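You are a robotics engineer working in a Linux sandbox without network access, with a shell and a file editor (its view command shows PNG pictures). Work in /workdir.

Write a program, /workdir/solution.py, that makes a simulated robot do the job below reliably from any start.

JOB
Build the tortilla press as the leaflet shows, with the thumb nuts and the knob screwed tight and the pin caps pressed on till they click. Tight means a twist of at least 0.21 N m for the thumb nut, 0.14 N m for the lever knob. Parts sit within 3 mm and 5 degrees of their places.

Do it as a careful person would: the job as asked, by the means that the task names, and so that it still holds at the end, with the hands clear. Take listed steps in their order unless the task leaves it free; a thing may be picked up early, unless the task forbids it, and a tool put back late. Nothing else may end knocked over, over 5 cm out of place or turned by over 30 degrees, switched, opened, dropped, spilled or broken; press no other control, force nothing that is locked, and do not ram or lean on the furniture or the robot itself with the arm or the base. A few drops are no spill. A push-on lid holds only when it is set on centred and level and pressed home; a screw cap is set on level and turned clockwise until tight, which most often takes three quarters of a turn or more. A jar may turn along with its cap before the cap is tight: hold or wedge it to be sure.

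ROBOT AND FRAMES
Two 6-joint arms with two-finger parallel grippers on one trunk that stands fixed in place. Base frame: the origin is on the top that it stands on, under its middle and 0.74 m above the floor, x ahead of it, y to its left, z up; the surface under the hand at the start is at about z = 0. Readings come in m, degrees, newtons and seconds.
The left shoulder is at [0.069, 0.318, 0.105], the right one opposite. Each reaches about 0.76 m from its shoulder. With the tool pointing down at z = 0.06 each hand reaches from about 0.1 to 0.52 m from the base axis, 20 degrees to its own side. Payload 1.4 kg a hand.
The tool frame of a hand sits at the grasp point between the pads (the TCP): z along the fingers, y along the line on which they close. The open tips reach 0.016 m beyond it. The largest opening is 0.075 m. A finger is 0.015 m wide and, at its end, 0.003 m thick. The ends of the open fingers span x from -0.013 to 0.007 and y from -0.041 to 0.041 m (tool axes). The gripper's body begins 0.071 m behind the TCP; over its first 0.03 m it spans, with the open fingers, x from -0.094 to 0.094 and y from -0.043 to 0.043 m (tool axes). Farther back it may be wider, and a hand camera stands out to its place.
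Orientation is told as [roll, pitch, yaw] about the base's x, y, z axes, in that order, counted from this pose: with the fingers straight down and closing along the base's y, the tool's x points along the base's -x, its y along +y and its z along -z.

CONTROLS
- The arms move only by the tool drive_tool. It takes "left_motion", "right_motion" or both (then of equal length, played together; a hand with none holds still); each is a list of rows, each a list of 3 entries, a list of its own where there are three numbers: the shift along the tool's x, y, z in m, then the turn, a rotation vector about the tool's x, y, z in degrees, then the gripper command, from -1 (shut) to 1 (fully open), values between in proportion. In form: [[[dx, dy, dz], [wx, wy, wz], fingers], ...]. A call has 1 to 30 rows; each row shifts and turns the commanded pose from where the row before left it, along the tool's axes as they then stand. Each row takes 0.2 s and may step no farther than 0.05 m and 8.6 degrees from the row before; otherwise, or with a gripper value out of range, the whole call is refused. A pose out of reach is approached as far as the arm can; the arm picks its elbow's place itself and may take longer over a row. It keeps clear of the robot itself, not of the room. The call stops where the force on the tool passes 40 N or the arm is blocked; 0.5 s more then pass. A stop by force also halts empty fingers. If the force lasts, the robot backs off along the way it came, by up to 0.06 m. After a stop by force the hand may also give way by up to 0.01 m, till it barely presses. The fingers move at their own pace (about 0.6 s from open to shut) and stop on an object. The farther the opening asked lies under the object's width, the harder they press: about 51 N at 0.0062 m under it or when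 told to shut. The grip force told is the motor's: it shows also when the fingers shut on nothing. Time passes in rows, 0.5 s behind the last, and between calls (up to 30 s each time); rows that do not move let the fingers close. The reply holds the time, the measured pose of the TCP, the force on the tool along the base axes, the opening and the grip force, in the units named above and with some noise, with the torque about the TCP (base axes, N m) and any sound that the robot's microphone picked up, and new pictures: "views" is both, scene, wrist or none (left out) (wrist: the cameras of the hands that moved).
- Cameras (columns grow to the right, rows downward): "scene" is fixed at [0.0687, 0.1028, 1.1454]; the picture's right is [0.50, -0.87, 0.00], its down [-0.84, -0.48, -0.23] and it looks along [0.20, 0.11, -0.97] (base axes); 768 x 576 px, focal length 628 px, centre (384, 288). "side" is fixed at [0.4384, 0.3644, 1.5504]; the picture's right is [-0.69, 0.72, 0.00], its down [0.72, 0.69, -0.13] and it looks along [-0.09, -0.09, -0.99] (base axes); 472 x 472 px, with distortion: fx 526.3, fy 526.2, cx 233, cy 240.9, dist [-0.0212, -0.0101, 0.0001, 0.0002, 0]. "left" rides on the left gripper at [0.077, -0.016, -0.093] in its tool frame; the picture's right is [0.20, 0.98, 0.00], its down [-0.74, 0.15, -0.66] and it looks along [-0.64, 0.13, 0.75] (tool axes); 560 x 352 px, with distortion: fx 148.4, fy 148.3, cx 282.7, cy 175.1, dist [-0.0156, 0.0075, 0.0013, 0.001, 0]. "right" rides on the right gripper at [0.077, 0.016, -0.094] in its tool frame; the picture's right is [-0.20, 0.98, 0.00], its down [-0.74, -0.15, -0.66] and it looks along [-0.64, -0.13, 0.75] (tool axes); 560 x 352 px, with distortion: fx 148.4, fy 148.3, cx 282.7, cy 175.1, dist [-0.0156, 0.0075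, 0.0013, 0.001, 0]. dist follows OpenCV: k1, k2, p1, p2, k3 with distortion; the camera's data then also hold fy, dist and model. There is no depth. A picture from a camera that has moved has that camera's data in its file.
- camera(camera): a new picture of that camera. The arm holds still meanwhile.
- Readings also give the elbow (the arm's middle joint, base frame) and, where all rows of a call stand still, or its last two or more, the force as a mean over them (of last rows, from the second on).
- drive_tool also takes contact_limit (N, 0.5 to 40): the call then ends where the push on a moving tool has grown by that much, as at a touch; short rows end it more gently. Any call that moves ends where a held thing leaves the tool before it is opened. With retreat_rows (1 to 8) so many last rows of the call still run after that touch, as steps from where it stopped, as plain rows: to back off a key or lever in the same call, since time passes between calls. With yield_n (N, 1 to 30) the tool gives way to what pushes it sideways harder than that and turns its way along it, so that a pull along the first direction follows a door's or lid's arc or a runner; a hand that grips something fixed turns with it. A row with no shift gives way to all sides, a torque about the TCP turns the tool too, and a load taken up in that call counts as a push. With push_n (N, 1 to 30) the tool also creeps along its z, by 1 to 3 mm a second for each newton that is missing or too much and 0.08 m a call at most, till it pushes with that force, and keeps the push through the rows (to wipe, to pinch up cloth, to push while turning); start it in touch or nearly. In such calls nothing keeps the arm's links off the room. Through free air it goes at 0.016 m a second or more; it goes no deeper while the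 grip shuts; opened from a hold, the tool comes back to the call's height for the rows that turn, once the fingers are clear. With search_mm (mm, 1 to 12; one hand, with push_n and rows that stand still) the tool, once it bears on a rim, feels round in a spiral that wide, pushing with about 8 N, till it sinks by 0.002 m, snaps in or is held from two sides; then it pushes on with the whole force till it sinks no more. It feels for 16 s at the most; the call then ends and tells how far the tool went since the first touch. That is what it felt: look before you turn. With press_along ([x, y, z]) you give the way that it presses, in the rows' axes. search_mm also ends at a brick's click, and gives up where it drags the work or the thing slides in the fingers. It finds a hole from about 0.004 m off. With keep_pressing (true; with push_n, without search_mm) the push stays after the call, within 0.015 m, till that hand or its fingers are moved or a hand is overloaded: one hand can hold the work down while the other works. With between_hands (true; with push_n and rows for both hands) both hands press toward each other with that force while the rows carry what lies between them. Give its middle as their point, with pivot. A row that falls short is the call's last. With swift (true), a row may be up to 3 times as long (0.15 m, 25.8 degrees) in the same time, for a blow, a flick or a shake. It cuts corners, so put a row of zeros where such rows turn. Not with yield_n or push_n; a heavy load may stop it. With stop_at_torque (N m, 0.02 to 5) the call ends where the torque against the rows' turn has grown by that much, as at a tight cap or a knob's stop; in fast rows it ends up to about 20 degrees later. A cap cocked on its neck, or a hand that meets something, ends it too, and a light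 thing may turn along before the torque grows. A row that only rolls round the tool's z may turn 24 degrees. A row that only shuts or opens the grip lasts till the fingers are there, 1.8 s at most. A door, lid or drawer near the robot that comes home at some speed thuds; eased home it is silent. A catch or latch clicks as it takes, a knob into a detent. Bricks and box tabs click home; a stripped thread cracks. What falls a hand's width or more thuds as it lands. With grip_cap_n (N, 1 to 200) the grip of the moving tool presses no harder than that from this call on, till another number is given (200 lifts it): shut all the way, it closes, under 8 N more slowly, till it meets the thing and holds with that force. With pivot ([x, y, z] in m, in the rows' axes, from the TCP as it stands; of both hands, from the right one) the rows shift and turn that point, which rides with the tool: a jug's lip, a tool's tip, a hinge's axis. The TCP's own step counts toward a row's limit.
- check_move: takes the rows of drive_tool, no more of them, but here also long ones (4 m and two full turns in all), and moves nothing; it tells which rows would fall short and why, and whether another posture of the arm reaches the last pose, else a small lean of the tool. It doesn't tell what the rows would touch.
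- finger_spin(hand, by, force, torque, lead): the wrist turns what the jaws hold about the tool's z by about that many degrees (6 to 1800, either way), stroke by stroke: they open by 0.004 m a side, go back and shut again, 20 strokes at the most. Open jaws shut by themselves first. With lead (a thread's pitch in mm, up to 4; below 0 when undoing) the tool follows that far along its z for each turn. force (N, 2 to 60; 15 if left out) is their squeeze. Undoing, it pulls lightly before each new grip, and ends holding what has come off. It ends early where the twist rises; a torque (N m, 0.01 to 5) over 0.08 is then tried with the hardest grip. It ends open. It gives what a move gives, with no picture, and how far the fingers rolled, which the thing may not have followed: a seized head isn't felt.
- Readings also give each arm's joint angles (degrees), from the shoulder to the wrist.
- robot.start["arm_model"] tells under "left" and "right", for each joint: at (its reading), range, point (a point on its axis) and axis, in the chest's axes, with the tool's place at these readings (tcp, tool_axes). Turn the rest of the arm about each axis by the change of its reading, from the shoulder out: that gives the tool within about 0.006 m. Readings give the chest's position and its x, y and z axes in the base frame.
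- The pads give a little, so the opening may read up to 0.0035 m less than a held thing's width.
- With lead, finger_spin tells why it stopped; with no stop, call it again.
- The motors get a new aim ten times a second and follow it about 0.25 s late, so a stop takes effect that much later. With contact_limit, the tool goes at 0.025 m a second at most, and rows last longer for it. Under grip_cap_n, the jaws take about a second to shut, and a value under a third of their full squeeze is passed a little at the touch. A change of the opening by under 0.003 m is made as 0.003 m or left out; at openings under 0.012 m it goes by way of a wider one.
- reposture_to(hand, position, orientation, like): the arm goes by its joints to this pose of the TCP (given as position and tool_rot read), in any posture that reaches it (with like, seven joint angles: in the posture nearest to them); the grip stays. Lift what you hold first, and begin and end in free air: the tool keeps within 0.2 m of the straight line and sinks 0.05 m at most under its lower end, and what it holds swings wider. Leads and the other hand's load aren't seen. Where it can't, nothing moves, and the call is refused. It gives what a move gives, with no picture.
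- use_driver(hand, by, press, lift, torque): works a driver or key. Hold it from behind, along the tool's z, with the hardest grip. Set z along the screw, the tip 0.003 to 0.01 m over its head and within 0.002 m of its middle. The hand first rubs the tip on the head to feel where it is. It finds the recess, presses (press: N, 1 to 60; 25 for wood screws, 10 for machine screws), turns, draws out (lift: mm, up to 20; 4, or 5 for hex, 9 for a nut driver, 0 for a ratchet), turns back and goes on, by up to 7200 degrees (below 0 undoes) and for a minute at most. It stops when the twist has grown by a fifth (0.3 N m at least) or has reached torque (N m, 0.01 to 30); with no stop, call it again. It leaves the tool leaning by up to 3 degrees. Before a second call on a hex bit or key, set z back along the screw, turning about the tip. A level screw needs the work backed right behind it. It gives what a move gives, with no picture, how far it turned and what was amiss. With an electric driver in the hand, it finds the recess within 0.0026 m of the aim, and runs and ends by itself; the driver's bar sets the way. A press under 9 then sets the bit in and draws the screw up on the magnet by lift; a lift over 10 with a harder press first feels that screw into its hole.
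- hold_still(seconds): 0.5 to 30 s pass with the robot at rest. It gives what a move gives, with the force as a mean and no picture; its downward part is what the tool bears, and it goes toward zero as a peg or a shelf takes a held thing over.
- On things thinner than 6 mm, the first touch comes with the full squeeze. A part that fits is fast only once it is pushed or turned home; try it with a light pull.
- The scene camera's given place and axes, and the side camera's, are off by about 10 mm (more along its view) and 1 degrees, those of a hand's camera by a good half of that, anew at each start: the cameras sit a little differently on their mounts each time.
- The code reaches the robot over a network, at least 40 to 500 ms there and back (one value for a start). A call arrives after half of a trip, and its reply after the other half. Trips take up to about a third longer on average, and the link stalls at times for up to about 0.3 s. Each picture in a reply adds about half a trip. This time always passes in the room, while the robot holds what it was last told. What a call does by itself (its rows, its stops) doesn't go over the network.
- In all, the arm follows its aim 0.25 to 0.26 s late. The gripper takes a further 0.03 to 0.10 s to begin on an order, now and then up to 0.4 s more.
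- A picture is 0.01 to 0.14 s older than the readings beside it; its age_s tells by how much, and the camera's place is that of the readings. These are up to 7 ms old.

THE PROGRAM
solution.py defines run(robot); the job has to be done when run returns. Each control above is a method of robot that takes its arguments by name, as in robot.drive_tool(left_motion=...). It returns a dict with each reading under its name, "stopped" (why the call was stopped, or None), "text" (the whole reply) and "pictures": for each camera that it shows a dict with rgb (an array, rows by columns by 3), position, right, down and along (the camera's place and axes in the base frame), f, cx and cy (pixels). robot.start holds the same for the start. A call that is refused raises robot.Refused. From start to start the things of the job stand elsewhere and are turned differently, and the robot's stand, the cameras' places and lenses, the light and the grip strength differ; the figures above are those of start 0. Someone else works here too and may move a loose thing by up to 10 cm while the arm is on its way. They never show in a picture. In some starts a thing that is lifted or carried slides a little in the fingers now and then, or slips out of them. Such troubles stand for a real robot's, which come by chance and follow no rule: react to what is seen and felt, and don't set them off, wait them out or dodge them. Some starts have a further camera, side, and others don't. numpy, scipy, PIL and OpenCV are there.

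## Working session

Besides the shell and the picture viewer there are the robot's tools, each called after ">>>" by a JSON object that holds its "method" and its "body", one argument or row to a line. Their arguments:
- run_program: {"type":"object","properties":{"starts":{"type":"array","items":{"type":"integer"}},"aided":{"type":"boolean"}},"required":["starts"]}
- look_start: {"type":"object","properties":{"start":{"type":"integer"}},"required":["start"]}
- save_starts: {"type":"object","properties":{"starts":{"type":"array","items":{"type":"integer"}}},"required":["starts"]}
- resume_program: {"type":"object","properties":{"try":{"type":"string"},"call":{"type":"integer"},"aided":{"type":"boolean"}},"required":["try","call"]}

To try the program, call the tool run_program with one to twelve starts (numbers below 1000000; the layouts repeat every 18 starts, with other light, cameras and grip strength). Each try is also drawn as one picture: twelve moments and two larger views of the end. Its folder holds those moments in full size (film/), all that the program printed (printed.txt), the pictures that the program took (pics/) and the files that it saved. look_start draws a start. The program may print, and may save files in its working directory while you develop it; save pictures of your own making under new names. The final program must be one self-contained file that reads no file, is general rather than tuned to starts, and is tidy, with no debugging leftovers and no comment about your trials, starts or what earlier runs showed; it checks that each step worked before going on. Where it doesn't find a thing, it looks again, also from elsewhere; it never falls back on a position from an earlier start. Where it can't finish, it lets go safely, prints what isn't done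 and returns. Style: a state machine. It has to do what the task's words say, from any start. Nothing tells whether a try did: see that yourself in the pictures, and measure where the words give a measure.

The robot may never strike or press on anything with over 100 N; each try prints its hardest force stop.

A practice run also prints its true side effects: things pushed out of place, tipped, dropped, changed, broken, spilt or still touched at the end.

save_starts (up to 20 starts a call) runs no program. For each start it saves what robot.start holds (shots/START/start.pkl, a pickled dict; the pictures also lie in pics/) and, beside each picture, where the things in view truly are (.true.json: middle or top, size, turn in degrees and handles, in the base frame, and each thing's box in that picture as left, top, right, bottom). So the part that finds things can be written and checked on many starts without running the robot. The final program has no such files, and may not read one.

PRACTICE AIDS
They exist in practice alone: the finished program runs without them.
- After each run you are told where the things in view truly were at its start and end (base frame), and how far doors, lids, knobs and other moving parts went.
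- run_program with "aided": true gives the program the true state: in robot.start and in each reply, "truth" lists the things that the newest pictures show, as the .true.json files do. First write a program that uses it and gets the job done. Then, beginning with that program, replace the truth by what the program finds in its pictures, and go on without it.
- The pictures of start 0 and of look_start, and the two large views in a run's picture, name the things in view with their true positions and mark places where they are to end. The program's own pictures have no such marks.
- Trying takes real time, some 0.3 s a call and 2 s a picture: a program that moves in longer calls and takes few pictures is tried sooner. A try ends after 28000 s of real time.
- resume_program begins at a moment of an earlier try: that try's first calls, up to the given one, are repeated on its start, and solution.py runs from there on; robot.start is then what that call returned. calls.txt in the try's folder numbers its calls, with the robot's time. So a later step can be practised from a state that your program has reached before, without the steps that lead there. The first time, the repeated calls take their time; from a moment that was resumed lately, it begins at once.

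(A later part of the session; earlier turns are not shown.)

```bash
cd /workdir; cat src/s09*
```

```text
# ---------------------------------------------------------------------------------------------
# Finding the parts
# ---------------------------------------------------------------------------------------------

RING, MATCH = 32, 0.5


@dataclass(eq=False)
class Guise:
    """A way in which a kind of part lies on the table, and the yaws that tell its turns apart.

    A sighting counts when its likeness in colour plus twice its edge score reaches the bar.
    """

    kind: str
    paint: str
    bar: float
    yaws: range
    lying: np.ndarray
    wobble: float = 0.05

    @property
    def upright(self):
        return self.lying[2, 2] > 0.8

    def tipped(self, axis, degrees, yaws):
        """The same part after it has tumbled about one of its axes."""
        turned = turn(axis, degrees)
        lowest = apply(turned, SHAPES[self.kind].points)[:, 2].min()
        return replace(self, yaws=yaws, lying=raised(turned, 0.3 * MM - lowest), bar=self.bar - 0.1, wobble=2.0)

    @cached_property
    def probes(self):
        """Two rings round the part, on the table and at its top, and then points inside it."""
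        shape = SHAPES[self.kind]
        points = np.random.default_rng(0).uniform(shape.low, shape.high, (4000, 3))
        inner = np.any([(points @ normals.T < offsets - 1 * MM).all(1) for normals, offsets, *_ in shape.solids], 0)
        body = apply(self.lying, shape.points)
        hull = cv2.convexHull(body[:, :2].astype(np.float32), clockwise=False)[:, 0]
        sides = np.roll(hull, -1, 0) - hull
        ends = np.cumsum(norm(sides))
        stations = np.linspace(0, ends[-1], RING, endpoint=False)
        i = np.searchsorted(ends, stations)
        along = unit(sides[i])
        rim = hull[i] + sides[i] - along * (ends[i] - stations)[:, None]
        rim += along[:, ::-1] * (1, -1) * (0.005 + 0.04 * shape.radius)
        return np.vstack([ring(rim, 0), ring(rim, body[:, 2].max()), apply(self.lying, points[inner][:48])])

    def probes_at(self, T):
        return apply(T @ inv(self.lying), self.probes)


def guises(kind, paint, bar, yaws, *tumbles, lying=shift()):
    first = Guise(kind, paint, bar, yaws, lying)
    return kind, [first] + [first.tipped(*tumble) for tumble in tumbles]


ROUND, HALF_TURN, FULL_TURN = range(0, 360, 360), range(0, 180, 15), range(0, 360, 12)
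GUISES = dict([
    guises("base", "wood", 2.0, range(-90, 90, 10)),
    guises("plate", "wood", 1.85, range(0, 360, 10)),
    guises("leaflet", "print", 1.9, range(-42, 43, 7), lying=turn(1, 30)),
    guises("lever", "wood", 1.85, range(0, 180, 5), *[(0, side, range(0, 180, 5)) for side in (90, -90)]),
    guises("hinge", "light", 1.85, range(0, 180, 9), (1, 96, FULL_TURN)),
    guises("fork", "dark", 1.7, range(0, 180, 9), (1, 93, FULL_TURN)),
    guises("rest", "wood", 1.6, range(0, 180, 10)),
    guises("pad", "light", 2.0, HALF_TURN, (0, 90, HALF_TURN)),
    guises("knob", "red", 1.9, ROUND, (0, 180, ROUND), (0, 90, FULL_TURN), (0, 67, FULL_TURN)),
    guises("nut", "brass", 1.8, ROUND, (0, 180, ROUND), (0, 90, HALF_TURN), (0, -90, HALF_TURN)),
    guises("pin", "dark", 1.35, FULL_TURN, (0, 9, FULL_TURN), (0, -90, range(0, 45, 15)), lying=at(z=11.2)),
    guises("cap", "red", 1.4, range(-60, 90, 60), (0, 90, range(0, 45, 15)), lying=at(z=11.1)),
])
COUNTS = {"nut": 4, "pin": 2, "cap": 2}
RIVALS = (("base", "plate"), ("leaflet",), ("lever", "hinge", "fork", "rest", "pad"), ("knob", "nut", "pin", "cap"))
GROOVES = [end @ at(x, 29) for end in TWICE for x in (-30, 30)]
BOARDS = {"base": BOARD_TOP * MM, "plate": PLATE_TOP * MM}
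SWIVEL = np.eye(6)[0]
OVERLOOK, DRAWN_UP, LEANING_OUT = np.array([(0, 0, -5, 85, 0, 0), (0, -22, -8, 78, 0, 0), (0, 10, -20, 80, 0, 0)])
Place = namedtuple("Place", "lie floor stand")
TOUR = ((0, 90), (45, -100), (-40, 0), (15, 0), (-55, 100), (0, -100), (60, 90), (-55, -100))


@cache
def marks(kind):
    """The edges of a part that would lie elsewhere if it were turned end for end."""
    shape = copy.copy(SHAPES[kind])
    odd = cKDTree(apply(TWICE[1], shape.points)).query(shape.points)[0] > 2 * MM
    shape.samples = [np.vstack(shape.samples)[odd]]
    return shape.done()


def edge_proof(fit):
    """How many more edges a fit meets than it would by chance."""
    return max(fit.score - 0.22, 0.0) * fit.size if fit else 0.0


def marks_proof(picture, kind, T, hidden):
    """How much better a part's marks meet the picture's edges at T than turned end for end."""
    as_is, turned = (refine(picture, marks(kind), U, spread(0.3, 0.1), hidden, np.zeros(6)) for U in T @ TWICE)
    return edge_proof(as_is) - edge_proof(turned)


def mouth_proof(picture, kind, T, hidden):
    """Whether a cap's end that faces the camera has a hole in it, or none, as it should at T."""
    facing = unit(inv(T)[:3, 3])[1]
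    face = np.vstack([disc(radius, corners=16) for radius in (6.8, 8, 1.2, 2.5, 3.8)])
    points = apply(T, ring(face, np.sign(facing) * CAP_HALF, "y") * MM)
    if abs(facing) < 0.5 or norm(T[:3, 3]) > 0.3 or hidden(points).any() or not picture.cells(points)[0].all():
        return 0.0
    values, plane = picture.rgb[picture.cells(points)][:, 0], np.c_[face, np.ones(len(face))]
    misses = values - plane @ np.linalg.lstsq(plane[:32], values[:32], rcond=None)[0]
    rim, middle = (np.sqrt(np.mean(some ** 2)) for some in (misses[:32], misses[32:]))
    return np.sign(facing) * np.clip(6 * (middle / (rim + 0.5) - 1.9), -5, 5) * (rim < 5)


def painted_share(picture, guise, T, hidden):
    """How much of what can be seen of a part at T has the part's colour."""
    points = guise.probes_at(T)[2 * RING:]
    cells = picture.cells(points)
    shown = (cells[0] > 0) & ~hidden(points)
    return picture.paints[guise.paint][cells][shown].sum() / (shown.sum() + 1)


def largest_first(thing):
    return thing.kind == "leaflet", -thing.shape.radius


def level(floor):
    return 0.0 if floor is None else floor.pose[2, 3] + BOARDS[floor.kind]


def bare(picture, floor):
    """How much each pixel looks like a floor with nothing on it."""
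    return picture.paints["table" if floor is None else "board"]


def stands(spots, floor=None):
    """Poses on a floor from rows of x, y and yaw."""
    poses = turn(2, spots[:, 2])
    poses[:, :3, 3] = ring(spots[:, :2], level(floor))
    return poses


def onto_floor(camera, points, floor=None):
    """Where the lines of sight through points meet a floor, all in the camera's frame."""
    fall = np.maximum(-points @ camera[2, :3], 0.1 * norm(points))
    return points * ((camera[2, 3] - level(floor)) / fall)[..., None]


def resemblance(picture, guise, floor, cells, free):
    """From a part's probes: the share of it in free view, and how much that looks like the part."""
    free = free * (cells[0] > 0)
    paint, ground = picture.paints[guise.paint][cells] * free, bare(picture, floor)[cells] * free
    shown = free[..., 2 * RING:].mean(-1)
    painted = (paint + free - ground)[..., 2 * RING:].mean(-1) / np.maximum(shown, 0.01) - 1
    other = free - paint if guise.kind == "leaflet" else np.maximum(ground, 0.4 * (free - paint))
    clear = np.maximum(other[..., :RING], other[..., RING:2 * RING])
    known = np.maximum(np.minimum(free[..., :RING], free[..., RING:2 * RING]), clear)
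    return shown, np.maximum(painted, 0) * (clear + 0.5 * (1 - known)).mean(-1)


class Search:
    """Looks through one picture for parts of the right colour and outline with bare floor round them."""

    def __init__(self, picture, camera, hidden, floor=None):
        self.picture, self.into, self.eye, self.floor = picture, inv(camera), camera[:3, 3], floor
        columns, rows = (np.arange(2, size, 4) for size in picture.size)
        self.rays = picture.rays(grid(rows, columns)[:, ::-1])
        covered = hidden(onto_floor(camera, self.rays, floor)).reshape(len(rows), -1).astype(np.uint8)
        self.free = 1 - cv2.resize(cv2.dilate(covered, np.ones((2, 2))), tuple(picture.size))

    def match(self, guise, poses, in_view):
        """Scores for poses on the floor; they fade where less than the share in_view is shown."""
        scores = []
        for some in np.array_split(poses, 1 + len(poses) // 1000):
            cells = self.picture.cells(apply(self.into @ some, guise.probes))
            shown, likeness = resemblance(self.picture, guise, self.floor, cells, self.free[cells])
            scores.append(likeness * ramp(shown, in_view - 0.3, in_view))
        return np.concatenate(scores)

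    def candidates(self, guise, count, low, high, in_view, slant=0.4):
        """The likeliest poses for a part on the floor between two corners."""
        shape, picture, floor = SHAPES[guise.kind], self.picture, self.floor
        breadth = np.median(shape.high - shape.low)
        step, centre = np.clip(breadth / 5, 0.004, 0.02), guise.probes[2 * RING:].mean(0)
        places = grid(np.arange(low[0], high[0], step), np.arange(low[1], high[1], step), [level(floor)])
        if floor:
            places = places[shape_distance(floor.shape, apply(inv(floor.pose), places - 0.005 * Z)) < -0.003]
        places = places + centre * Z
        far, cells = norm(places - self.eye), picture.cells(apply(self.into, places))
        painted = cv2.dilate(picture.paints[guise.paint], np.ones((5, 5)))[cells] > 0.5
        places = places[painted & (bare(picture, floor)[cells] < 0.6) & (self.free[cells] > 0) & (cells[0] > 0)
                        & (self.eye[2] - level(floor) > slant * far) & (picture.focal[0] * breadth > 8 * far)]
        spots = np.c_[np.repeat(places[:, :2], len(guise.yaws), 0), np.tile(guise.yaws, len(places))]
        spots[:, :2] -= apply(turn(2, spots[:, 2]), centre)[:, :2]
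        scores = self.match(guise, stands(spots, floor), in_view)
        found = []
        while len(found) < count and len(spots) and scores.max() > 0.6 * MATCH:
            spot = spots[scores.argmax()]
            scores[norm(spots[:, :2] - spot[:2]) < max(0.6 * shape.radius, 0.016)] = 0
            for share in (0.5, 0.25):
                near = spot + grid(*[range(-2, 3)] * 3) * share * (step, step, guise.yaws.step % 360)
                values = self.match(guise, stands(near, floor), in_view)
                spot = near[values > values.max() - 0.01].mean(0)
            found.append(stands(spot[None], floor)[0])
        return found


class Finder(Rig):
    """Keeps track of which things are found and which are missing; the kinds in upset may have tumbled."""

    def __init__(self, robot):
        super().__init__(robot)
        self.missing = [Thing(self.belief, kind) for kind in GUISES for _ in range(COUNTS.get(kind, 1))]
        self.upset = set()
        self.fixed_cameras = {name: Frame(self.belief, None, Picture(data).stated_pose, spread((10, 10, 15), 1))
                              for name, data in robot.start["pictures"].items() if name not in SIDES}

    def forget(self, thing):
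        thing.hand_to(None)
        self.things.remove(thing)
        self.missing.append(thing)

    def doubt(self, viewer, thing):
        """How far, across the line of sight, a thing may lie from where a camera expects it."""
        T, _, covariance = self.belief.relation(viewer, thing)
        sight = unit(inv(T)[:3, 3] - thing.shape.middle)
        A = (np.eye(3) - np.outer(sight, sight)) @ adjoint(pose(None, -thing.shape.middle))[:3]
        return np.sqrt(np.trace(A @ covariance @ A.T))

    def recheck(self, picture, viewer, thing, leeway=None):
        """Measures a thing that lies loose; forgets it if it plainly is not there."""
        hidden, guise, floor = self.screen(viewer, [thing, thing.floor]), thing.guise, thing.floor

        def probe(T):
            points = guise.probes_at(T)
            return picture.cells(points), ~hidden(onto_floor(viewer.pose, points, floor))

        T = inv(viewer.pose) @ thing.pose
        doubt = self.doubt(viewer, thing) / thing.shape.radius
        (rows, columns), free = probe(T)
        shown = (free & (rows > 0))[2 * RING:]
        if doubt > 0.6 + 0.006 / thing.shape.radius or (shown.mean() < 0.15 and thing.kind != "base"):
            return None
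        fit = self.observe(picture, viewer, thing, leeway,
                           lambda U: doubt < 0.2 or resemblance(picture, guise, floor, *probe(U))[1] > 0.3)
        sight = viewer.pose[:3, 3] - thing.centre
        pixels = picture.focal[0] * np.median(thing.shape.high - thing.shape.low) / norm(sight)
        if doubt < 0.3 and pixels > (16 if fit else 8) and not (fit and 1.3 + 2 * fit.score > guise.bar):
            empty = (bare(picture, floor)[rows, columns][2 * RING:] * shown).mean()
            plain = shown.mean() > 0.85 and norm(sight) < 0.25 and unit(sight)[2] > 0.7
            if empty > (0.55 if fit or thing.kind != "base" else 0.12) or plain and not (fit and thing.kind == "base"):
                self.forget(thing)
                return None
        if fit:
            thing.seen_close |= norm(sight) < 0.3 and shown.mean() > 0.6
            self.tell_ends(picture, viewer, thing)
        return fit

    def tell_ends(self, picture, viewer, thing):
        """Weighs the marks that tell one end of a thing from the other; turns it round if they say so."""
        if thing.kind in TWO_ENDED and thing.proof < 5 * PROVEN:
            T, hidden = inv(viewer.pose) @ thing.pose, self.screen(viewer, [thing])
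            thing.proof += (mouth_proof if thing.kind == "cap" else marks_proof)(picture, thing.kind, T, hidden)
            if thing.proof < -1:
                thing.rebase(TWICE[1])
                thing.proof = -thing.proof

    def tell_lie(self, picture, viewer, thing):
        """In a close and slanting view, weighs the ways in which a thing could lie; tells whether it did."""
        hidden, centre, found = self.screen(viewer, [thing]), thing.centre, {}
        sight = viewer.pose[:3, 3] - centre
        if norm(sight) > 0.26 + thing.shape.radius or unit(sight)[2] > 0.79:
            return False
        search, gains = self.search(picture, viewer, thing.floor, thing), np.zeros_like(thing.lie_proofs)
        for lie, guise in enumerate(GUISES[thing.kind]):
            spin = np.r_[0, 0, 0, guise.lying[2, :3]] * 0.45 * (guise.yaws.step % 360) * DEG
            for sector in [replace(guise, yaws=guise.yaws[i:i + 3]) for i in range(0, len(guise.yaws), 3)]:
                for stand in search.candidates(sector, 1, centre - 0.02, centre + 0.02, 0.9, slant=0.2):
                    T = search.into @ stand @ guise.lying
                    fit = fit_shape(picture, thing.shape, T, spread(2, 2) + np.outer(spin, spin), hidden)
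                    if edge_proof(fit) > gains[lie]:
                        gains[lie], found[lie] = edge_proof(fit), Place(lie, thing.floor, stand)
        proofs = thing.lie_proofs + np.maximum(gains - gains.max(), -1.5 * PROVEN)
        lie = proofs.argmax()
        if gains[lie] < 1.5 * PROVEN:
            return False
        self.forget(thing)
        self.adopt(picture, viewer, thing, found[lie])
        thing.lie_proofs = proofs
        return True

    def crowded(self, thing, viewer):
        """Whether a thing would lie in another, or could be one of its kind that is known already."""
        points = thing.guise.probes_at(thing.pose)[2 * RING:]
        for other in self.things:
            if (shape_distance(other.shape, apply(inv(other.pose), points)) < 0).mean() > 0.2:
                return True
            if other.kind == thing.kind and norm(other.centre - thing.centre) < 0.015 + 2.5 * self.doubt(viewer, other):
                return True
        return False

    def try_place(self, picture, viewer, thing, place):
        """Sets a missing thing where the search puts it, and gives its fit there."""
        thing.lie, thing.floor, stand = place
        guise, wobble = thing.guise, thing.guise.wobble
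        thing.put(None, stand @ guise.lying, spread(0.01, 0.01))
        thing.blur(thing.looseness((60, 60, 0.14 + wobble / 5), (wobble, wobble, 0.45 * guise.yaws.step)))
        if self.crowded(thing, viewer):
            return None
        T, _, prior = self.belief.relation(viewer, thing)
        sight = unit(inv(T)[:3, 3] - thing.shape.middle)
        located = np.pad(np.eye(3) - np.outer(sight, sight), (0, 3)) / (0.002 + 0.045 * thing.shape.radius) ** 2
        fit = fit_shape(picture, thing.shape, T, np.linalg.inv(np.linalg.inv(prior) + located), self.screen(viewer))
        return fit if fit and fit.score > GOOD_FIT and fit.size > 15 else None

    def adopt(self, picture, viewer, thing, place):
        """Counts a missing thing as found where the search puts it, if it fits there."""
        fit = self.try_place(picture, viewer, thing, place)
        if fit:
            self.belief.absorb(viewer, thing, fit)
            self.missing.remove(thing)
            self.things.append(thing)
            thing.proof, thing.seen_close = 0.0, False
            thing.doubt_lie(thing.kind in self.upset)
            self.tell_ends(picture, viewer, thing)

    def offers(self, picture, viewer, search, kind, leniency):
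        """Places where a missing kind of part seems to lie, as (merit, kind, place)."""
        wanted, in_view = [thing for thing in self.missing if thing.kind == kind], 0.9 - leniency
        corners = (-0.02, -self.walls[2]), (self.walls[0] + 0.02, self.walls[1])
        for lie, guise in enumerate(GUISES[kind][:None if kind in self.upset else 1] if wanted else []):
            poses = search.candidates(guise, len(wanted) + 2, *corners, in_view)
            if kind == "pin" and lie == 0 and search.floor is None:
                poses += [t.pose @ groove for t in self.things if t.kind == "rest" for groove in GROOVES]
            for stand in poses:
                score, place = search.match(guise, stand[None], in_view)[0], Place(lie, search.floor, stand)
                fit = score > MATCH and self.try_place(picture, viewer, wanted[0], place)
                if fit and score + 2 * fit.score > guise.bar - leniency:
                    yield score + 2 * fit.score - guise.bar, kind, place

    def search(self, picture, viewer, floor=None, *but):
        return Search(picture, viewer.pose, self.screen(viewer, [floor, *but]), floor)

    def adopt_offers(self, picture, viewer, search, kinds, leniency):
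        """Gives the places that are offered to the missing things of some kinds; tells whether there were any."""
        offers = [offer for kind in kinds for offer in self.offers(picture, viewer, search, kind, leniency)]
        for _, kind, place in sorted(offers, key=lambda offer: -offer[0]):
            thing = next((thing for thing in self.missing if thing.kind == kind), None)
            if thing:
                self.adopt(picture, viewer, thing, place)
        return len(offers) > 0

    def scan(self, picture, viewer, leniency=0.0):
        """Checks the known things in a picture, and looks through it for the missing ones."""
        for thing in sorted(self.things, key=largest_first):
            if thing.parent is None and not (thing.lie_unsure and self.tell_lie(picture, viewer, thing)):
                self.recheck(picture, viewer, thing, self.leeway(thing) if thing.kind == "cap" else None)
        search = self.search(picture, viewer)
        self.note_table(picture, viewer, search)
        for kinds in RIVALS:
            if self.adopt_offers(picture, viewer, search, kinds, leniency):
                search = self.search(picture, viewer)
        for board in [thing for thing in self.things if thing.kind in BOARDS]:
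            fallen = sorted({thing.kind for thing in self.missing if thing.guise.paint != "wood"} & self.upset)
            if fallen:
                self.adopt_offers(picture, viewer, self.search(picture, viewer, board), fallen, leniency)

    def note_table(self, picture, viewer, search):
        """Walls may stand at the table's edges: widens the free room to the table that is surely there."""
        table = cv2.erode(((picture.paints["table"] > 0.7) & (search.free > 0)).astype(np.uint8), np.ones((5, 5)))
        rays = search.rays[table[2::4, 2::4].ravel() > 0]
        rays = rays[-rays @ viewer.pose[2, :3] > 0.35 * norm(rays)]
        if len(rays) > 50:
            J = viewer.jacobian()
            errors = 2 * np.linalg.cholesky(J @ self.belief.covariance @ J.T).T
            reaches = [np.sort(apply(camera, onto_floor(camera, rays)) @ WALL_WAYS.T, 0)[-8]
                       for camera in viewer.pose @ twist(np.vstack([errors, -errors]))]
            self.walls = np.maximum(self.walls, np.min(reaches, 0))

    def look(self, arm, *wanted, others=0):
        """Measures the wanted things, and some others in view; tells whether it saw the first."""
        picture = self.wrist_picture(arm)
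        into = inv(arm.camera.pose)
        points = {t: apply(into, t.centre) for t in self.things if t not in wanted and t.parent is None}
        shown = [t for t, point in points.items() if picture.shows(point, picture.project(point))]
        shown.sort(key=lambda t: norm(points[t]) - 1.5 * t.shape.radius)
        fits = {}
        for thing in sorted({*wanted, *shown[:others]}, key=largest_first):
            if thing is arm.held and thing.kind == "pin":
                continue  # It swings in the fingers along this camera's line of sight.
            measure = self.recheck if thing.parent is None else self.observe
            fits[thing] = measure(picture, arm.camera, thing, self.leeway(thing) if thing in wanted else None)
        return fits.get(wanted[0]) is not None

    def scan_with(self, camera, leniency=0.0):
        """Scans a new picture from a hand, or from a fixed camera given by name."""
        if camera in self.arms:
            self.scan(self.wrist_picture(camera), camera.camera, leniency)
        else:
            self.scan(self.picture(camera), self.fixed_cameras[camera], leniency)

    def parking(self, arm):
        """A posture drawn up and swung as far out of the way as the walls allow."""
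        qs = np.vstack([LEANING_OUT, *[DRAWN_UP] * 7]) + np.outer((80, 80, 60, 40, 20, 10, 0, -15), SWIVEL) * arm.side
        gaps = Space(arm, FULL_OPENING, [], self.walls).clearance(qs)
        return qs[np.minimum(gaps, 0.02).argmax()]

    def park(self, arm):
        q = self.parking(arm)
        if np.abs(arm.q - q).max() > 8:
            self.travel(arm, q)

    def view(self, arm, thing, avoid=()):
        """Brings a hand's camera near a thing, away from the places to avoid; tells whether it could."""
        leans, steepness = ((-15, -25, -35, -45), 0.5) if thing.lie_unsure else ((20, 0, -20, -40), 0.8)
        yaw, lean, back, aside = grid(np.arange(0, 360, 20), leans, (0, 0.03, 0.07), (0.03, 0, -0.04)).T
        poses = shift(*thing.centre) @ turn(2, yaw) @ turn(1, lean) @ DOWN
        poses = poses @ twist(np.outer(aside, np.r_[X, 0, 0, 0]) - np.outer(back + 0.07 + thing.shape.radius / 2, np.r_[Z, 0, 0, 0]))
        qs, eyes = arm.solve(poses), (poses @ arm.camera.local)[:, :3, 3]
        sights = unit(eyes - thing.centre)
        costs = norm(qs - arm.q) / 150 + back / 0.05 + np.abs(aside) / 0.06 + (3 + 5 * thing.lie_unsure) * np.abs(sights[:, 2] - steepness)
        if thing.kind == "cap":
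            costs -= 5 * np.abs(sights @ thing.pose[:3, 1])
        if thing.kind == "lever":
            ends = apply(inv(poses @ arm.camera.local) @ thing.pose, 1.25 * np.array([thing.shape.low, thing.shape.high]))
            costs += 6 * ~arm.lens.shows(ends, arm.lens.project(ends)).all(1)
        for eye in avoid:
            costs += 3 * ramp(norm(eyes - eye), 0.15, 0)
        good, space = np.flatnonzero(arm.slack(qs) > 4), self.space(arm, FULL_OPENING)
        good = good[np.minimum(space.clearance(qs[good]), space.zone_gap(qs[good])) > 0.025]
        if len(good):
            self.travel(arm, qs[good[costs[good].argmin()]], FULL_OPENING)
        return len(good) > 0

    def watch(self, arm, thing, base, key=0, postures=()):
        """Brings a hand's camera to where it best tells how a part, near one of its keys, stands to the base.

        It keeps clear of the other arm, also in further postures. Tells whether it found a place.
        """
        how, other, count = HANDLING[thing.kind], self.other(arm), 8000
        point, random = apply(thing.pose, how.keys[key]), np.random.default_rng(int(self.reply["t"]))
        yaw, lean, tilt, far = random.uniform((0, -70, -30, 0.07), (360, 30, 30, 0.24), (count, 4)).T
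        poses = turn(2, yaw) @ turn(1, lean) @ turn(0, tilt) @ DOWN
        sights = unit(np.c_[random.uniform((-0.9, -0.7), (0.9, 0.1), (count, 2)), np.ones(count)]) * far[:, None]
        poses[:, :3, 3] = point - (poses[:, :3, :3] @ apply(arm.camera.local, sights)[..., None])[..., 0]
        qs = arm.solve(poses)
        qs = qs[arm.slack(qs) > 4][:400]
        space, balls = self.space(arm, FULL_OPENING), [other.balls(q, FULL_OPENING / 2) for q in (other.q, *postures)]
        space.other = tuple(map(np.concatenate, zip(*balls)))
        qs = qs[np.minimum(space.clearance(qs), space.zone_gap(qs)) > 0.025][:60]
        priors = {thing: spread(3, 3), base: spread(3, 1)}
        assemblies = {each: self.assembly(each) for each in priors}

        def vagueness(q):
            total = 0.0
            with arm.supposing(q):
                for each, (members, shape) in assemblies.items():
                    T = inv(arm.camera.pose) @ each.pose
                    chosen = arm.lens.outline(shape, T, self.screen(arm.camera, members), gap=4)[0]
                    motion = arm.lens.sensitivity(shape, T, chosen)
                    after = np.linalg.inv(np.linalg.inv(priors[each]) + motion.T @ motion / (1 + len(chosen) / 100))
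                    for mark in how.keys:
                        A = adjoint(inv(thing.pose @ shift(*mark)) @ each.pose)[:3] * how.weights[:, None]
                        total += np.trace(A @ after @ A.T)
            return total

        for q in sorted(qs, key=vagueness)[:3]:
            with suppress(Trouble):
                self.travel(arm, q, FULL_OPENING)
                return True
        return False

    def tour(self, wanted):
        """Looks over the table from ever more places, and ever less strictly, while wanted() holds."""
        for leniency in (0.0, 0.15, 0.3):
            for swivel, roll in TOUR:
                for name in self.fixed_cameras:
                    if wanted():
                        self.scan_with(name, leniency)
                for arm in self.arms:
                    q = OVERLOOK + arm.side * np.array([swivel, 0, 0, 0, 0, roll])
                    if wanted() and self.space(arm, FULL_OPENING).clearance(q[None])[0] > ROOMY:
                        self.travel(arm, q, FULL_OPENING)
                        self.scan_with(arm, leniency)

    def seek(self, kind, wanted):
        """Looks for the missing things of a kind where they were last, then all over the table."""
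        for thing in [thing for thing in self.missing if thing.kind == kind and thing.seen_close]:
            for arm in self.nearest_arms(thing):
                if wanted():
                    self.park(self.other(arm))
                    if self.view(arm, thing):
                        self.scan_with(arm)
        if wanted():
            for arm in self.arms:
                self.park(arm)
        self.tour(wanted)

    def inspect(self, thing, arms):
        """Looks at a thing from close by until it is measured and its lie and its ends are told."""
        eyes = []
        for arm in [arm for arm in arms for _ in range(2)]:
            if thing not in self.things or thing.seen_close and not (thing.lie_unsure or thing.ends_unsure):
                return
            self.park(self.other(arm))
            if self.view(arm, thing, eyes):
                eyes.append(arm.camera.pose[:3, 3])
                self.scan_with(arm)

    def nearest_arms(self, thing):
        return sorted(self.arms, key=lambda arm: norm(arm.mount[:3, 3] - thing.centre))
```

```bash
cd /workdir; cat src/s12*
```

```text
# ---------------------------------------------------------------------------------------------
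# Fitting the parts to the press
# ---------------------------------------------------------------------------------------------

THREAD_RUN, THREAD_PITCH = 0.006, 0.001
SNAP_RUN, PIN_PLAY = 0.0036, 0.0026


def thread_of(kind):
    """How far over its seat a part comes to rest before it is screwed down."""
    return THREAD_RUN if kind in SCREWED else 0.0


def sits(thing, T, above=0.0):
    """Whether a part is believed to be at T, or up to that far before it."""
    how = HANDLING[thing.kind]
    keys = how.keys[:1] if thing.kind in SWIVELLING else how.keys
    misses = apply(inv(T) @ thing.pose, keys) - keys
    along = misses @ how.way
    return along.max() < above + 0.0035 and norm(misses - np.outer(along, how.way)).max() < 0.006


class Fitter(Hands):
    """fitted holds the parts on the press by their step's name, and done counts the finished steps."""

    def __init__(self, robot):
        super().__init__(robot)
        self.base = next(thing for thing in self.missing if thing.kind == "base")
        self.fitted, self.done = {"base": self.base}, 0

    @property
    def step(self):
        return LEAFLET[min(self.done, len(LEAFLET) - 1)]

    @property
    def anchor(self):
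        return self.fitted[self.step.anchor]

    @property
    def pin(self):
        """The pin that this step's cap goes on."""
        return self.fitted[self.step.name.replace("cap", "pin")] if self.step.kind == "cap" else None

    def loose(self, kind):
        return [thing for thing in self.things if thing.kind == kind and thing.parent is None]

    def forget(self, thing):
        """A part that has gone from the press has to be fitted anew; the plate and the lever cannot go."""
        if thing.kind in SWIVELLING and thing in self.fitted.values():
            return thing.hand_to(self.base)
        super().forget(thing)
        for number, step in enumerate(LEAFLET):
            if self.fitted.get(step.name) is thing:
                del self.fitted[step.name]
                self.done = min(self.done, number)
        if thing is self.base:
            raise Trouble("the base is not where it was")

    def nudge(self, mm, *parts):
        """Allows that the base has been pushed, and those of parts that can swing swung, by about that much."""
        self.base.blur(self.base.looseness((mm, mm, 0.01), (0.01, 0.01, mm / 3)))
        for part in parts:
            if part.kind in SWIVELLING:
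                pivot = part.pose @ shift(*HANDLING[part.kind].keys[0])
                part.blur(part.looseness((mm / 3, mm / 3, 0.01), (0.01, 0.01, 0.6 * mm), pivot))

    def seat_near(self, T):
        """Of the like seats of this step's part on its anchor, the one that is turned most as T."""
        seats = self.step.seat @ HANDLING[self.step.kind].seat_turns
        return min(seats, key=lambda seat: apart(self.anchor.pose @ seat, T)[1])

    def square_up(self, thing):
        """Of a thing's like turns, counts from the one that stands upright and faces like the base."""
        turns = HANDLING[thing.kind].turns
        poses = inv(self.base.pose) @ thing.pose @ turns
        thing.rebase(turns[(2 * poses[:, 2, 2] + poses[:, 0, 0]).argmax()])

    def insert(self, arm, anchor, seat, travel):
        """Moves the held part from that far off to its seat on anchor; tells which hands looked on."""
        thing, how, other = arm.held, HANDLING[arm.held.kind], self.other(arm)
        run, guides, viewers = thread_of(thing.kind), [self.base], [arm]
        if thing.kind == "cap":
            run, guides, viewers = SNAP_RUN, [self.base, self.pin], [other, arm]
        hover, rest = raised(seat, travel, how.way), raised(seat, run, how.way)
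        for attempt in range(3):
            if thing.kind in WATCHED or (attempt and thing.kind != "cap"):
                postures = self.line(arm, self.holding_at(arm, anchor.pose @ rest))
                if self.watch(other, thing, self.base, postures=postures):
                    viewers = [other, arm]
            self.nudge(1, anchor)
            self.align(arm, viewers, anchor, hover, *guides)
            short = self.work_in(arm, self.holding_at(arm, anchor.pose @ rest), -anchor.pose[:3, :3] @ how.way,
                                 travel - CLEARANCE - run)
            if short < 0.0035 and how.way is not Z:
                return viewers
            for viewer in viewers:
                self.look(viewer, thing, self.base)
            droop = 0.0035 * (thing.kind in SWIVELLING)
            if short < 0.0035 + droop and sits(thing, anchor.pose @ rest, droop):
                return viewers
            self.slide(arm, self.holding_at(arm, anchor.pose @ hover), 0.005)
        raise Trouble(f"the {thing.kind} does not go into its place")

    def leave(self, arm, anchor):
        """Lets go of a part that is now on the press."""
        thing = arm.held
        self.let_go(arm, anchor if anchor.kind in SWIVELLING else self.base)
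        self.square_up(thing)
        self.nudge(0.3)
        thing.blur(thing.looseness(0.7, 0.5))
        self.draw_off(arm, Z if HANDLING[thing.kind].way is Z else -arm.hand.pose[:3, 2])

    def take_again(self, thing, anchor, seat, travel):
        """Grips a part that is on the press and moves it to seat; tells which hands looked on."""
        _, arm, _, grip, way, *_ = self.plan_regrip(thing)
        self.park(self.other(arm))
        self.travel(arm, self.reach(arm, raised(thing.pose @ grip, HOVER, way)), HANDLING[thing.kind].width + WIDE)
        self.look(arm, thing, self.base)
        self.grasp(arm, thing, grip, way)
        viewers = self.insert(arm, anchor, seat, travel)
        self.leave(arm, anchor)
        return viewers

    def check_seat(self, viewers, height):
        """Looks whether this step's part sits that high over its seat; if so, believes its fit."""
        thing, anchor = self.fitted[self.step.name], self.anchor
        for viewer in viewers:
            self.look(viewer, thing, thing.parent, self.base)
        place = anchor.pose @ raised(self.seat_near(thing.pose), height)
        if sits(thing, place):
            offset, information = untwist(inv(thing.pose) @ place), np.linalg.inv(spread(*PLAY[thing.kind]))
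            self.belief.absorb(anchor, thing, Fit(offset, information, information @ offset, 1, 1))

    def thread_left(self, thing):
        return np.clip((inv(self.anchor.pose @ self.step.seat) @ thing.pose)[2, 3], 0, THREAD_RUN)

    def screw(self, thing, arm, axis, grip, sweep):
        """Screws a part down about axis, given on the anchor, till slow strokes cannot turn it."""
        slowly, stuck, lead = False, 0, np.zeros(6)
        for _ in range(int(3000 / sweep) + 12):
            T = raised(self.anchor.pose @ axis, self.thread_left(thing) - 0.5 * MM)
            self.settle(arm, T @ grip, 1.5 * MM, tries=2)
            resisted, turned = self.stroke(arm, thing, T, grip, sweep, slowly)
            angle = (30 - heading(turned)) % 360 - 30
            thing.local = thing.local @ shift(z=-min(angle / 360 * THREAD_PITCH, self.thread_left(thing)))
            stuck = stuck + 1 if slowly and resisted and angle < 12 else 0
            if stuck >= (1 if self.thread_left(thing) < THREAD_PITCH else 3):
                return
            slowly, lead = resisted, self.swing_back(arm, thing, T, grip, angle, lead)
            if norm(turned[:2, 3]) > 0.0025:
                self.nudge(1.5, self.anchor)
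                self.look(arm, thing, self.anchor, self.base)
        raise Trouble(f"the {thing.kind} does not get tight")

    def steady_pin(self, arm, T):
        """Has the other hand hold the pin's head against the bracket, clear of this hand at T."""
        holds, costs = self.rate_pairs(arm, T[None], self.pin)
        if not np.isfinite(costs).any():
            raise Trouble("the other hand cannot hold the pin")
        other, hold = self.other(arm), holds[costs.argmin()]
        if not np.isfinite(self.space(other, without=[self.pin]).rate(hold, -hold[:3, 2], HOVER)):
            self.park(arm)
        self.take_hold(other, self.pin, inv(self.pin.pose) @ hold)
        way = -self.anchor.pose[:3, 1]
        self.wiggle_to(other, raised(other.hand.pose, 0.002, way), 3.5 * way)

    def press_cap(self, arm):
        """Presses the cap and its pin together, lets go of the pin and sets the cap against the bracket."""
        other, way = self.other(arm), self.anchor.pose[:3, 1]
        self.press_together({arm: way, other: -way})
        self.nudge(2)
        self.let_go(other)
        self.draw_off(other, -other.hand.pose[:3, 2])
        if self.snaps:
            self.wiggle_to(arm, raised(arm.hand.pose, PIN_PLAY, way), 2 * way)
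            self.pin.local = self.pin.local @ shift(y=PIN_PLAY)


# ---------------------------------------------------------------------------------------------
# The job as a state machine: each state returns the next one
# ---------------------------------------------------------------------------------------------

ATTEMPTS_A_STEP = 20
STRAIGHT, STRAIGHT_ENOUGH = 0.0012, 0.0025


class Job(Fitter):
    def __init__(self, robot):
        super().__init__(robot)
        self.attempts, self.tight, self.move = 0, False, None

    def run(self, state):
        while state:
            try:
                state = state()
            except (Trouble, np.linalg.LinAlgError) as trouble:
                print(f"{self.step.name}: {trouble}")
                for arm in self.arms:
                    arm.mishaps.append(arm.hand.pose)
                self.attempts += 1
                state = self.recover
            if self.attempts > ATTEMPTS_A_STEP:
                state = self.give_up()

    def survey(self):
        """Finds the parts and measures them from close by."""
        for arm in self.arms:
            self.wrist_picture(arm)
        self.tour(lambda: self.missing)
        for arm in self.arms:
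            self.base.seen_close = False
            self.inspect(self.base, [arm])
        if self.base in self.missing:
            raise Trouble("the base is not to be found")
        for thing in sorted(self.things, key=lambda thing: -thing.centre[1]):
            if thing.kind != "leaflet" and thing.parent is None:
                self.inspect(thing, self.nearest_arms(thing))
        return self.next_step

    def next_step(self):
        """Picks the state that takes the present step further."""
        if self.done == len(LEAFLET):
            return self.finish
        if self.base in self.missing:
            return self.survey
        thing = self.fitted.get(self.step.name)
        if thing is None:
            return self.review if self.step.kind == "pin" else self.choose
        if thing.kind == "cap":
            return self.review if self.snaps else self.press
        if self.tight:
            return self.review if thing.kind == "knob" else self.tick_off
        if not sits(thing, self.anchor.pose @ self.seat_near(thing.pose), thread_of(thing.kind)):
            return self.refit
        return self.tighten if thing.kind in SCREWED else self.tick_off

    def tick_off(self):
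        print(f"{self.step.name}: done")
        self.done += 1
        self.attempts, self.snaps, self.tight = 0, 0, False
        for arm in self.arms:
            arm.mishaps.clear()
        return self.next_step

    def choose(self):
        """Looks for this step's part and plans its move."""
        kind = self.step.kind
        self.attempts += 1
        self.scan_with("scene")
        self.seek(kind, lambda: not self.loose(kind))
        for thing in self.loose(kind):
            self.inspect(thing, self.nearest_arms(thing))
        if not self.loose(kind):
            self.attempts += 6
            raise Trouble(f"no {kind} is to be found")
        upright = [thing for thing in self.loose(kind) if thing.guise.upright]
        if upright:
            self.move = self.plan_move(upright, self.anchor.pose @ self.step.seat, self.pin)
        else:
            self.move = self.plan_righting(self.loose(kind)[0])
        return self.fetch

    def fetch(self):
        """Picks the part up, unless it or its neighbours turn out to lie elsewhere."""
        _, arm, thing, grip, way, *_ = self.move
        opening, expected, missing = HANDLING[thing.kind].width + WIDE, thing.pose, len(self.missing)
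        self.park(self.other(arm))
        self.travel(arm, self.reach(arm, raised(thing.pose @ grip, HOVER, way)), opening)
        if not self.look(arm, thing, others=5) or thing.ends_unsure and self.attempts < 6:
            arm.mishaps.append(thing.pose @ grip)
            if thing in self.things:
                self.forget(thing)
        if len(self.missing) > missing:
            self.scan_with(arm)
            return self.choose
        distance, angle = apart(expected, thing.pose)
        room = self.space(arm, opening, [thing]).rate(thing.pose @ grip, way, HOVER)
        if distance > 0.008 or angle > 6 or not np.isfinite(room):
            return self.choose
        upright = thing.guise.upright
        self.grasp(arm, thing, grip, way)
        self.draw_off(arm, way)
        self.look(arm, thing)
        if not upright:
            return self.put_away
        return self.set_down if self.move.is_relay else self.fit

    def put_away(self):
        """Finds a place on the table for the held part, unless its grip cannot set it upright."""
        move = self.plan_set_down(self.move.arm)
        self.move = move or self.move
        return self.set_down if move else self.hand_over

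    def hand_over(self):
        """Has the other hand take the held part by a proper grip; if it cannot make it out, the part goes back."""
        giver, taker, thing = self.move.arm, self.other(self.move.arm), self.move.thing
        self.attempts += 1
        q, grip = self.plan_hand_over(giver)
        self.travel(giver, q)
        self.look(giver, thing)
        way = -(thing.pose @ grip)[:3, 2]
        self.travel(taker, self.reach(taker, raised(thing.pose @ grip, HOVER, way)), HANDLING[thing.kind].width + WIDE)
        if not self.look(taker, thing):
            if not self.move.is_relay:
                raise Trouble(f"the {taker.name} hand does not see the {thing.kind}")
            self.park(taker)
            return self.set_down
        self.grasp(taker, thing, grip, way)
        giver.held, giver.joints.load, self.move = None, [], self.move._replace(arm=taker)
        self.let_go(giver)
        self.draw_off(giver, -giver.hand.pose[:3, 2])
        self.park(giver)
        self.look(taker, thing)
        return self.put_away

    def set_down(self):
        """Puts the held part on the table."""
        _, arm, thing, _, _, place, _ = self.move
        self.travel(arm, self.reach(arm, self.holding_at(arm, raised(place, 0.02))))
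        self.look(arm, thing, others=4)
        self.settle(arm, self.holding_at(arm, raised(place, 0.012)), 2 * MM, tries=2)
        self.wiggle_to(arm, self.holding_at(arm, raised(place, -0.002)))
        if self.short_of(arm, self.holding_at(arm, place), -Z) > 0.005:
            raise Trouble(f"something is in the way under the {thing.kind}")
        self.let_go(arm)
        self.square_up(thing)
        stand = shift(*thing.pose[:2, 3]) @ turn(2, heading(thing.pose))
        thing.put(None, stand @ thing.guise.lying, spread(0.01, 0.01))
        thing.blur(thing.looseness((3, 3, 0.15), (0.05, 0.05, 2)))
        thing.doubt_lie(thing.kind in self.upset)
        self.draw_off(arm, Z)
        self.look(arm, thing)
        return self.next_step

    def fit(self):
        """Brings the held part to its seat; a cap is pressed on at once."""
        _, arm, thing, _, _, place, _ = self.move
        how, anchor, seat = HANDLING[thing.kind], self.anchor, self.seat_near(place)
        if self.pin:
            self.steady_pin(arm, self.holding_at(arm, anchor.pose @ seat))
        self.travel(arm, self.reach(arm, self.holding_at(arm, anchor.pose @ raised(seat, how.travel, how.way))))
        viewers = self.insert(arm, anchor, seat, how.travel)
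        self.fitted[self.step.name] = thing
        if self.pin:
            self.press_cap(arm)
        self.leave(arm, anchor)
        self.check_seat(viewers, thread_of(thing.kind))
        return self.next_step

    def refit(self):
        """Takes a part again that has not stayed in its place."""
        thing = self.fitted[self.step.name]
        self.attempts += 1
        viewers = self.take_again(thing, self.anchor, self.seat_near(thing.pose), HANDLING[thing.kind].travel)
        self.check_seat(viewers, thread_of(thing.kind))
        return self.next_step

    def tighten(self):
        """Screws down a nut or the knob that stands on its thread."""
        thing, anchor = self.fitted[self.step.name], self.anchor
        _, arm, axis, grip, sweep = self.plan_strokes(thing, anchor.pose @ self.step.seat)
        start = raised(axis, self.thread_left(thing)) @ grip
        axis, first_grip = inv(anchor.pose) @ axis, inv(thing.pose) @ start
        self.park(self.other(arm))
        self.travel(arm, self.reach(arm, raised(start, 0.02)), HANDLING[thing.kind].width + WIDE)
        seen = self.look(arm, thing, anchor, self.base)
        self.close_in(arm, thing, first_grip, Z, 0.02)
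        if not seen:
            self.squeeze(arm, thing)
        self.screw(thing, arm, axis, grip, sweep)
        self.tight = True
        self.let_go(arm)
        thing.blur(thing.looseness((0.3, 0.3, 3), 0.3))
        self.nudge(2, anchor)
        self.draw_off(arm, Z)
        self.check_seat([arm], 0)
        if not sits(thing, anchor.pose @ self.seat_near(thing.pose)):
            self.tight = False
            raise Trouble(f"the {thing.kind} has jammed over its seat")
        return self.next_step

    def press(self):
        """Takes a loose cap and its pin anew, with the stiffest holds, and presses them together."""
        cap = self.fitted[self.step.name]
        arm = min(self.arms, key=lambda arm: arm.side * self.anchor.pose[1, 1])
        poses, costs = self.rate_holds(arm, cap)
        costs = costs + self.rate_pairs(arm, poses, self.pin)[1].min(0, initial=np.inf)
        if not np.isfinite(costs).any():
            raise Trouble("the hands cannot hold the cap and its pin")
        self.park(arm)
        self.steady_pin(arm, poses[costs.argmin()])
        self.take_hold(arm, cap, inv(cap.pose) @ poses[costs.argmin()])
        self.press_cap(arm)
        self.let_go(arm)
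        self.draw_off(arm, -arm.hand.pose[:3, 2])
        if not self.snaps:
            raise Trouble("the cap does not click")
        return self.next_step

    def review(self):
        """Sets the plate or the lever right: its hole before the pin goes in, and its free end afterwards."""
        step = [step for step in LEAFLET[:self.done] if step.kind in SWIVELLING][-1]
        thing, (pivot, end), pinned = self.fitted[step.name], HANDLING[step.kind].keys, self.step.kind != "pin"
        self.nudge(2.5, thing)
        thing.blur(thing.looseness((0.01 if pinned else 2, 0.01, 0.01), 0.01))
        seen = False
        for arm in self.arms:
            self.watch(arm, thing, self.base, key=int(pinned))
            seen |= self.look(arm, thing, self.base)
        if not seen:
            raise Trouble(f"the {thing.kind} is not to be seen")
        seat = inv(self.base.pose) @ thing.pose
        (along, _, _), (_, aside, _) = apply(inv(step.seat) @ seat, (pivot, end)) - (pivot, end)
        if abs(aside if pinned else along) < min(STRAIGHT * (1 + self.attempts / 8), STRAIGHT_ENOUGH):
            return self.tick_off if pinned else self.choose
        self.attempts += 2
        swing = shift(*pivot) @ turn(2, aside / (pivot - end)[0] / DEG) @ shift(*-pivot)
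        self.take_again(thing, self.base, seat @ swing if pinned else step.seat, 0.002)
        return self.review

    def recover(self):
        """Frees both hands, putting down what they carry."""
        self.nudge(2)
        self.upset.add(self.step.kind)
        for arm in self.arms:
            if arm.opening == SHUT and arm.held in (None, *self.fitted.values()):
                self.let_go(arm, self.anchor if arm.held and arm.held.kind in ("pad", "knob") else self.base)
                self.draw_off(arm, -arm.hand.pose[:3, 2])
        for arm in self.arms + self.arms[:1]:
            with suppress(Trouble):
                if not arm.held:
                    self.park(arm)
        for arm in self.arms:
            if arm.held:
                self.set_fingers(arm, SHUT)
                self.look(arm, arm.held)
                self.scan_with("scene")
                return self.put_away
        return self.next_step

    def finish(self):
        for arm in self.arms:
            self.park(arm)
        print("The tortilla press is built.")

    def give_up(self):
        """Puts down what the hands hold and draws them back."""
        for arm in self.arms:
            with suppress(Trouble):
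                if arm.held not in (None, *self.fitted.values()):
                    self.move = self.plan_set_down(arm) or self.move
                    self.set_down()
            with suppress(Trouble):
                if arm.opening == SHUT:
                    self.let_go(arm)
                    self.draw_off(arm, Z)
                self.park(arm)
        print("Not done:", ", ".join(step.name for step in LEAFLET[self.done:]) or "drawing the hands back")


def run(robot):
    job = Job(robot)
    job.run(job.survey)
```

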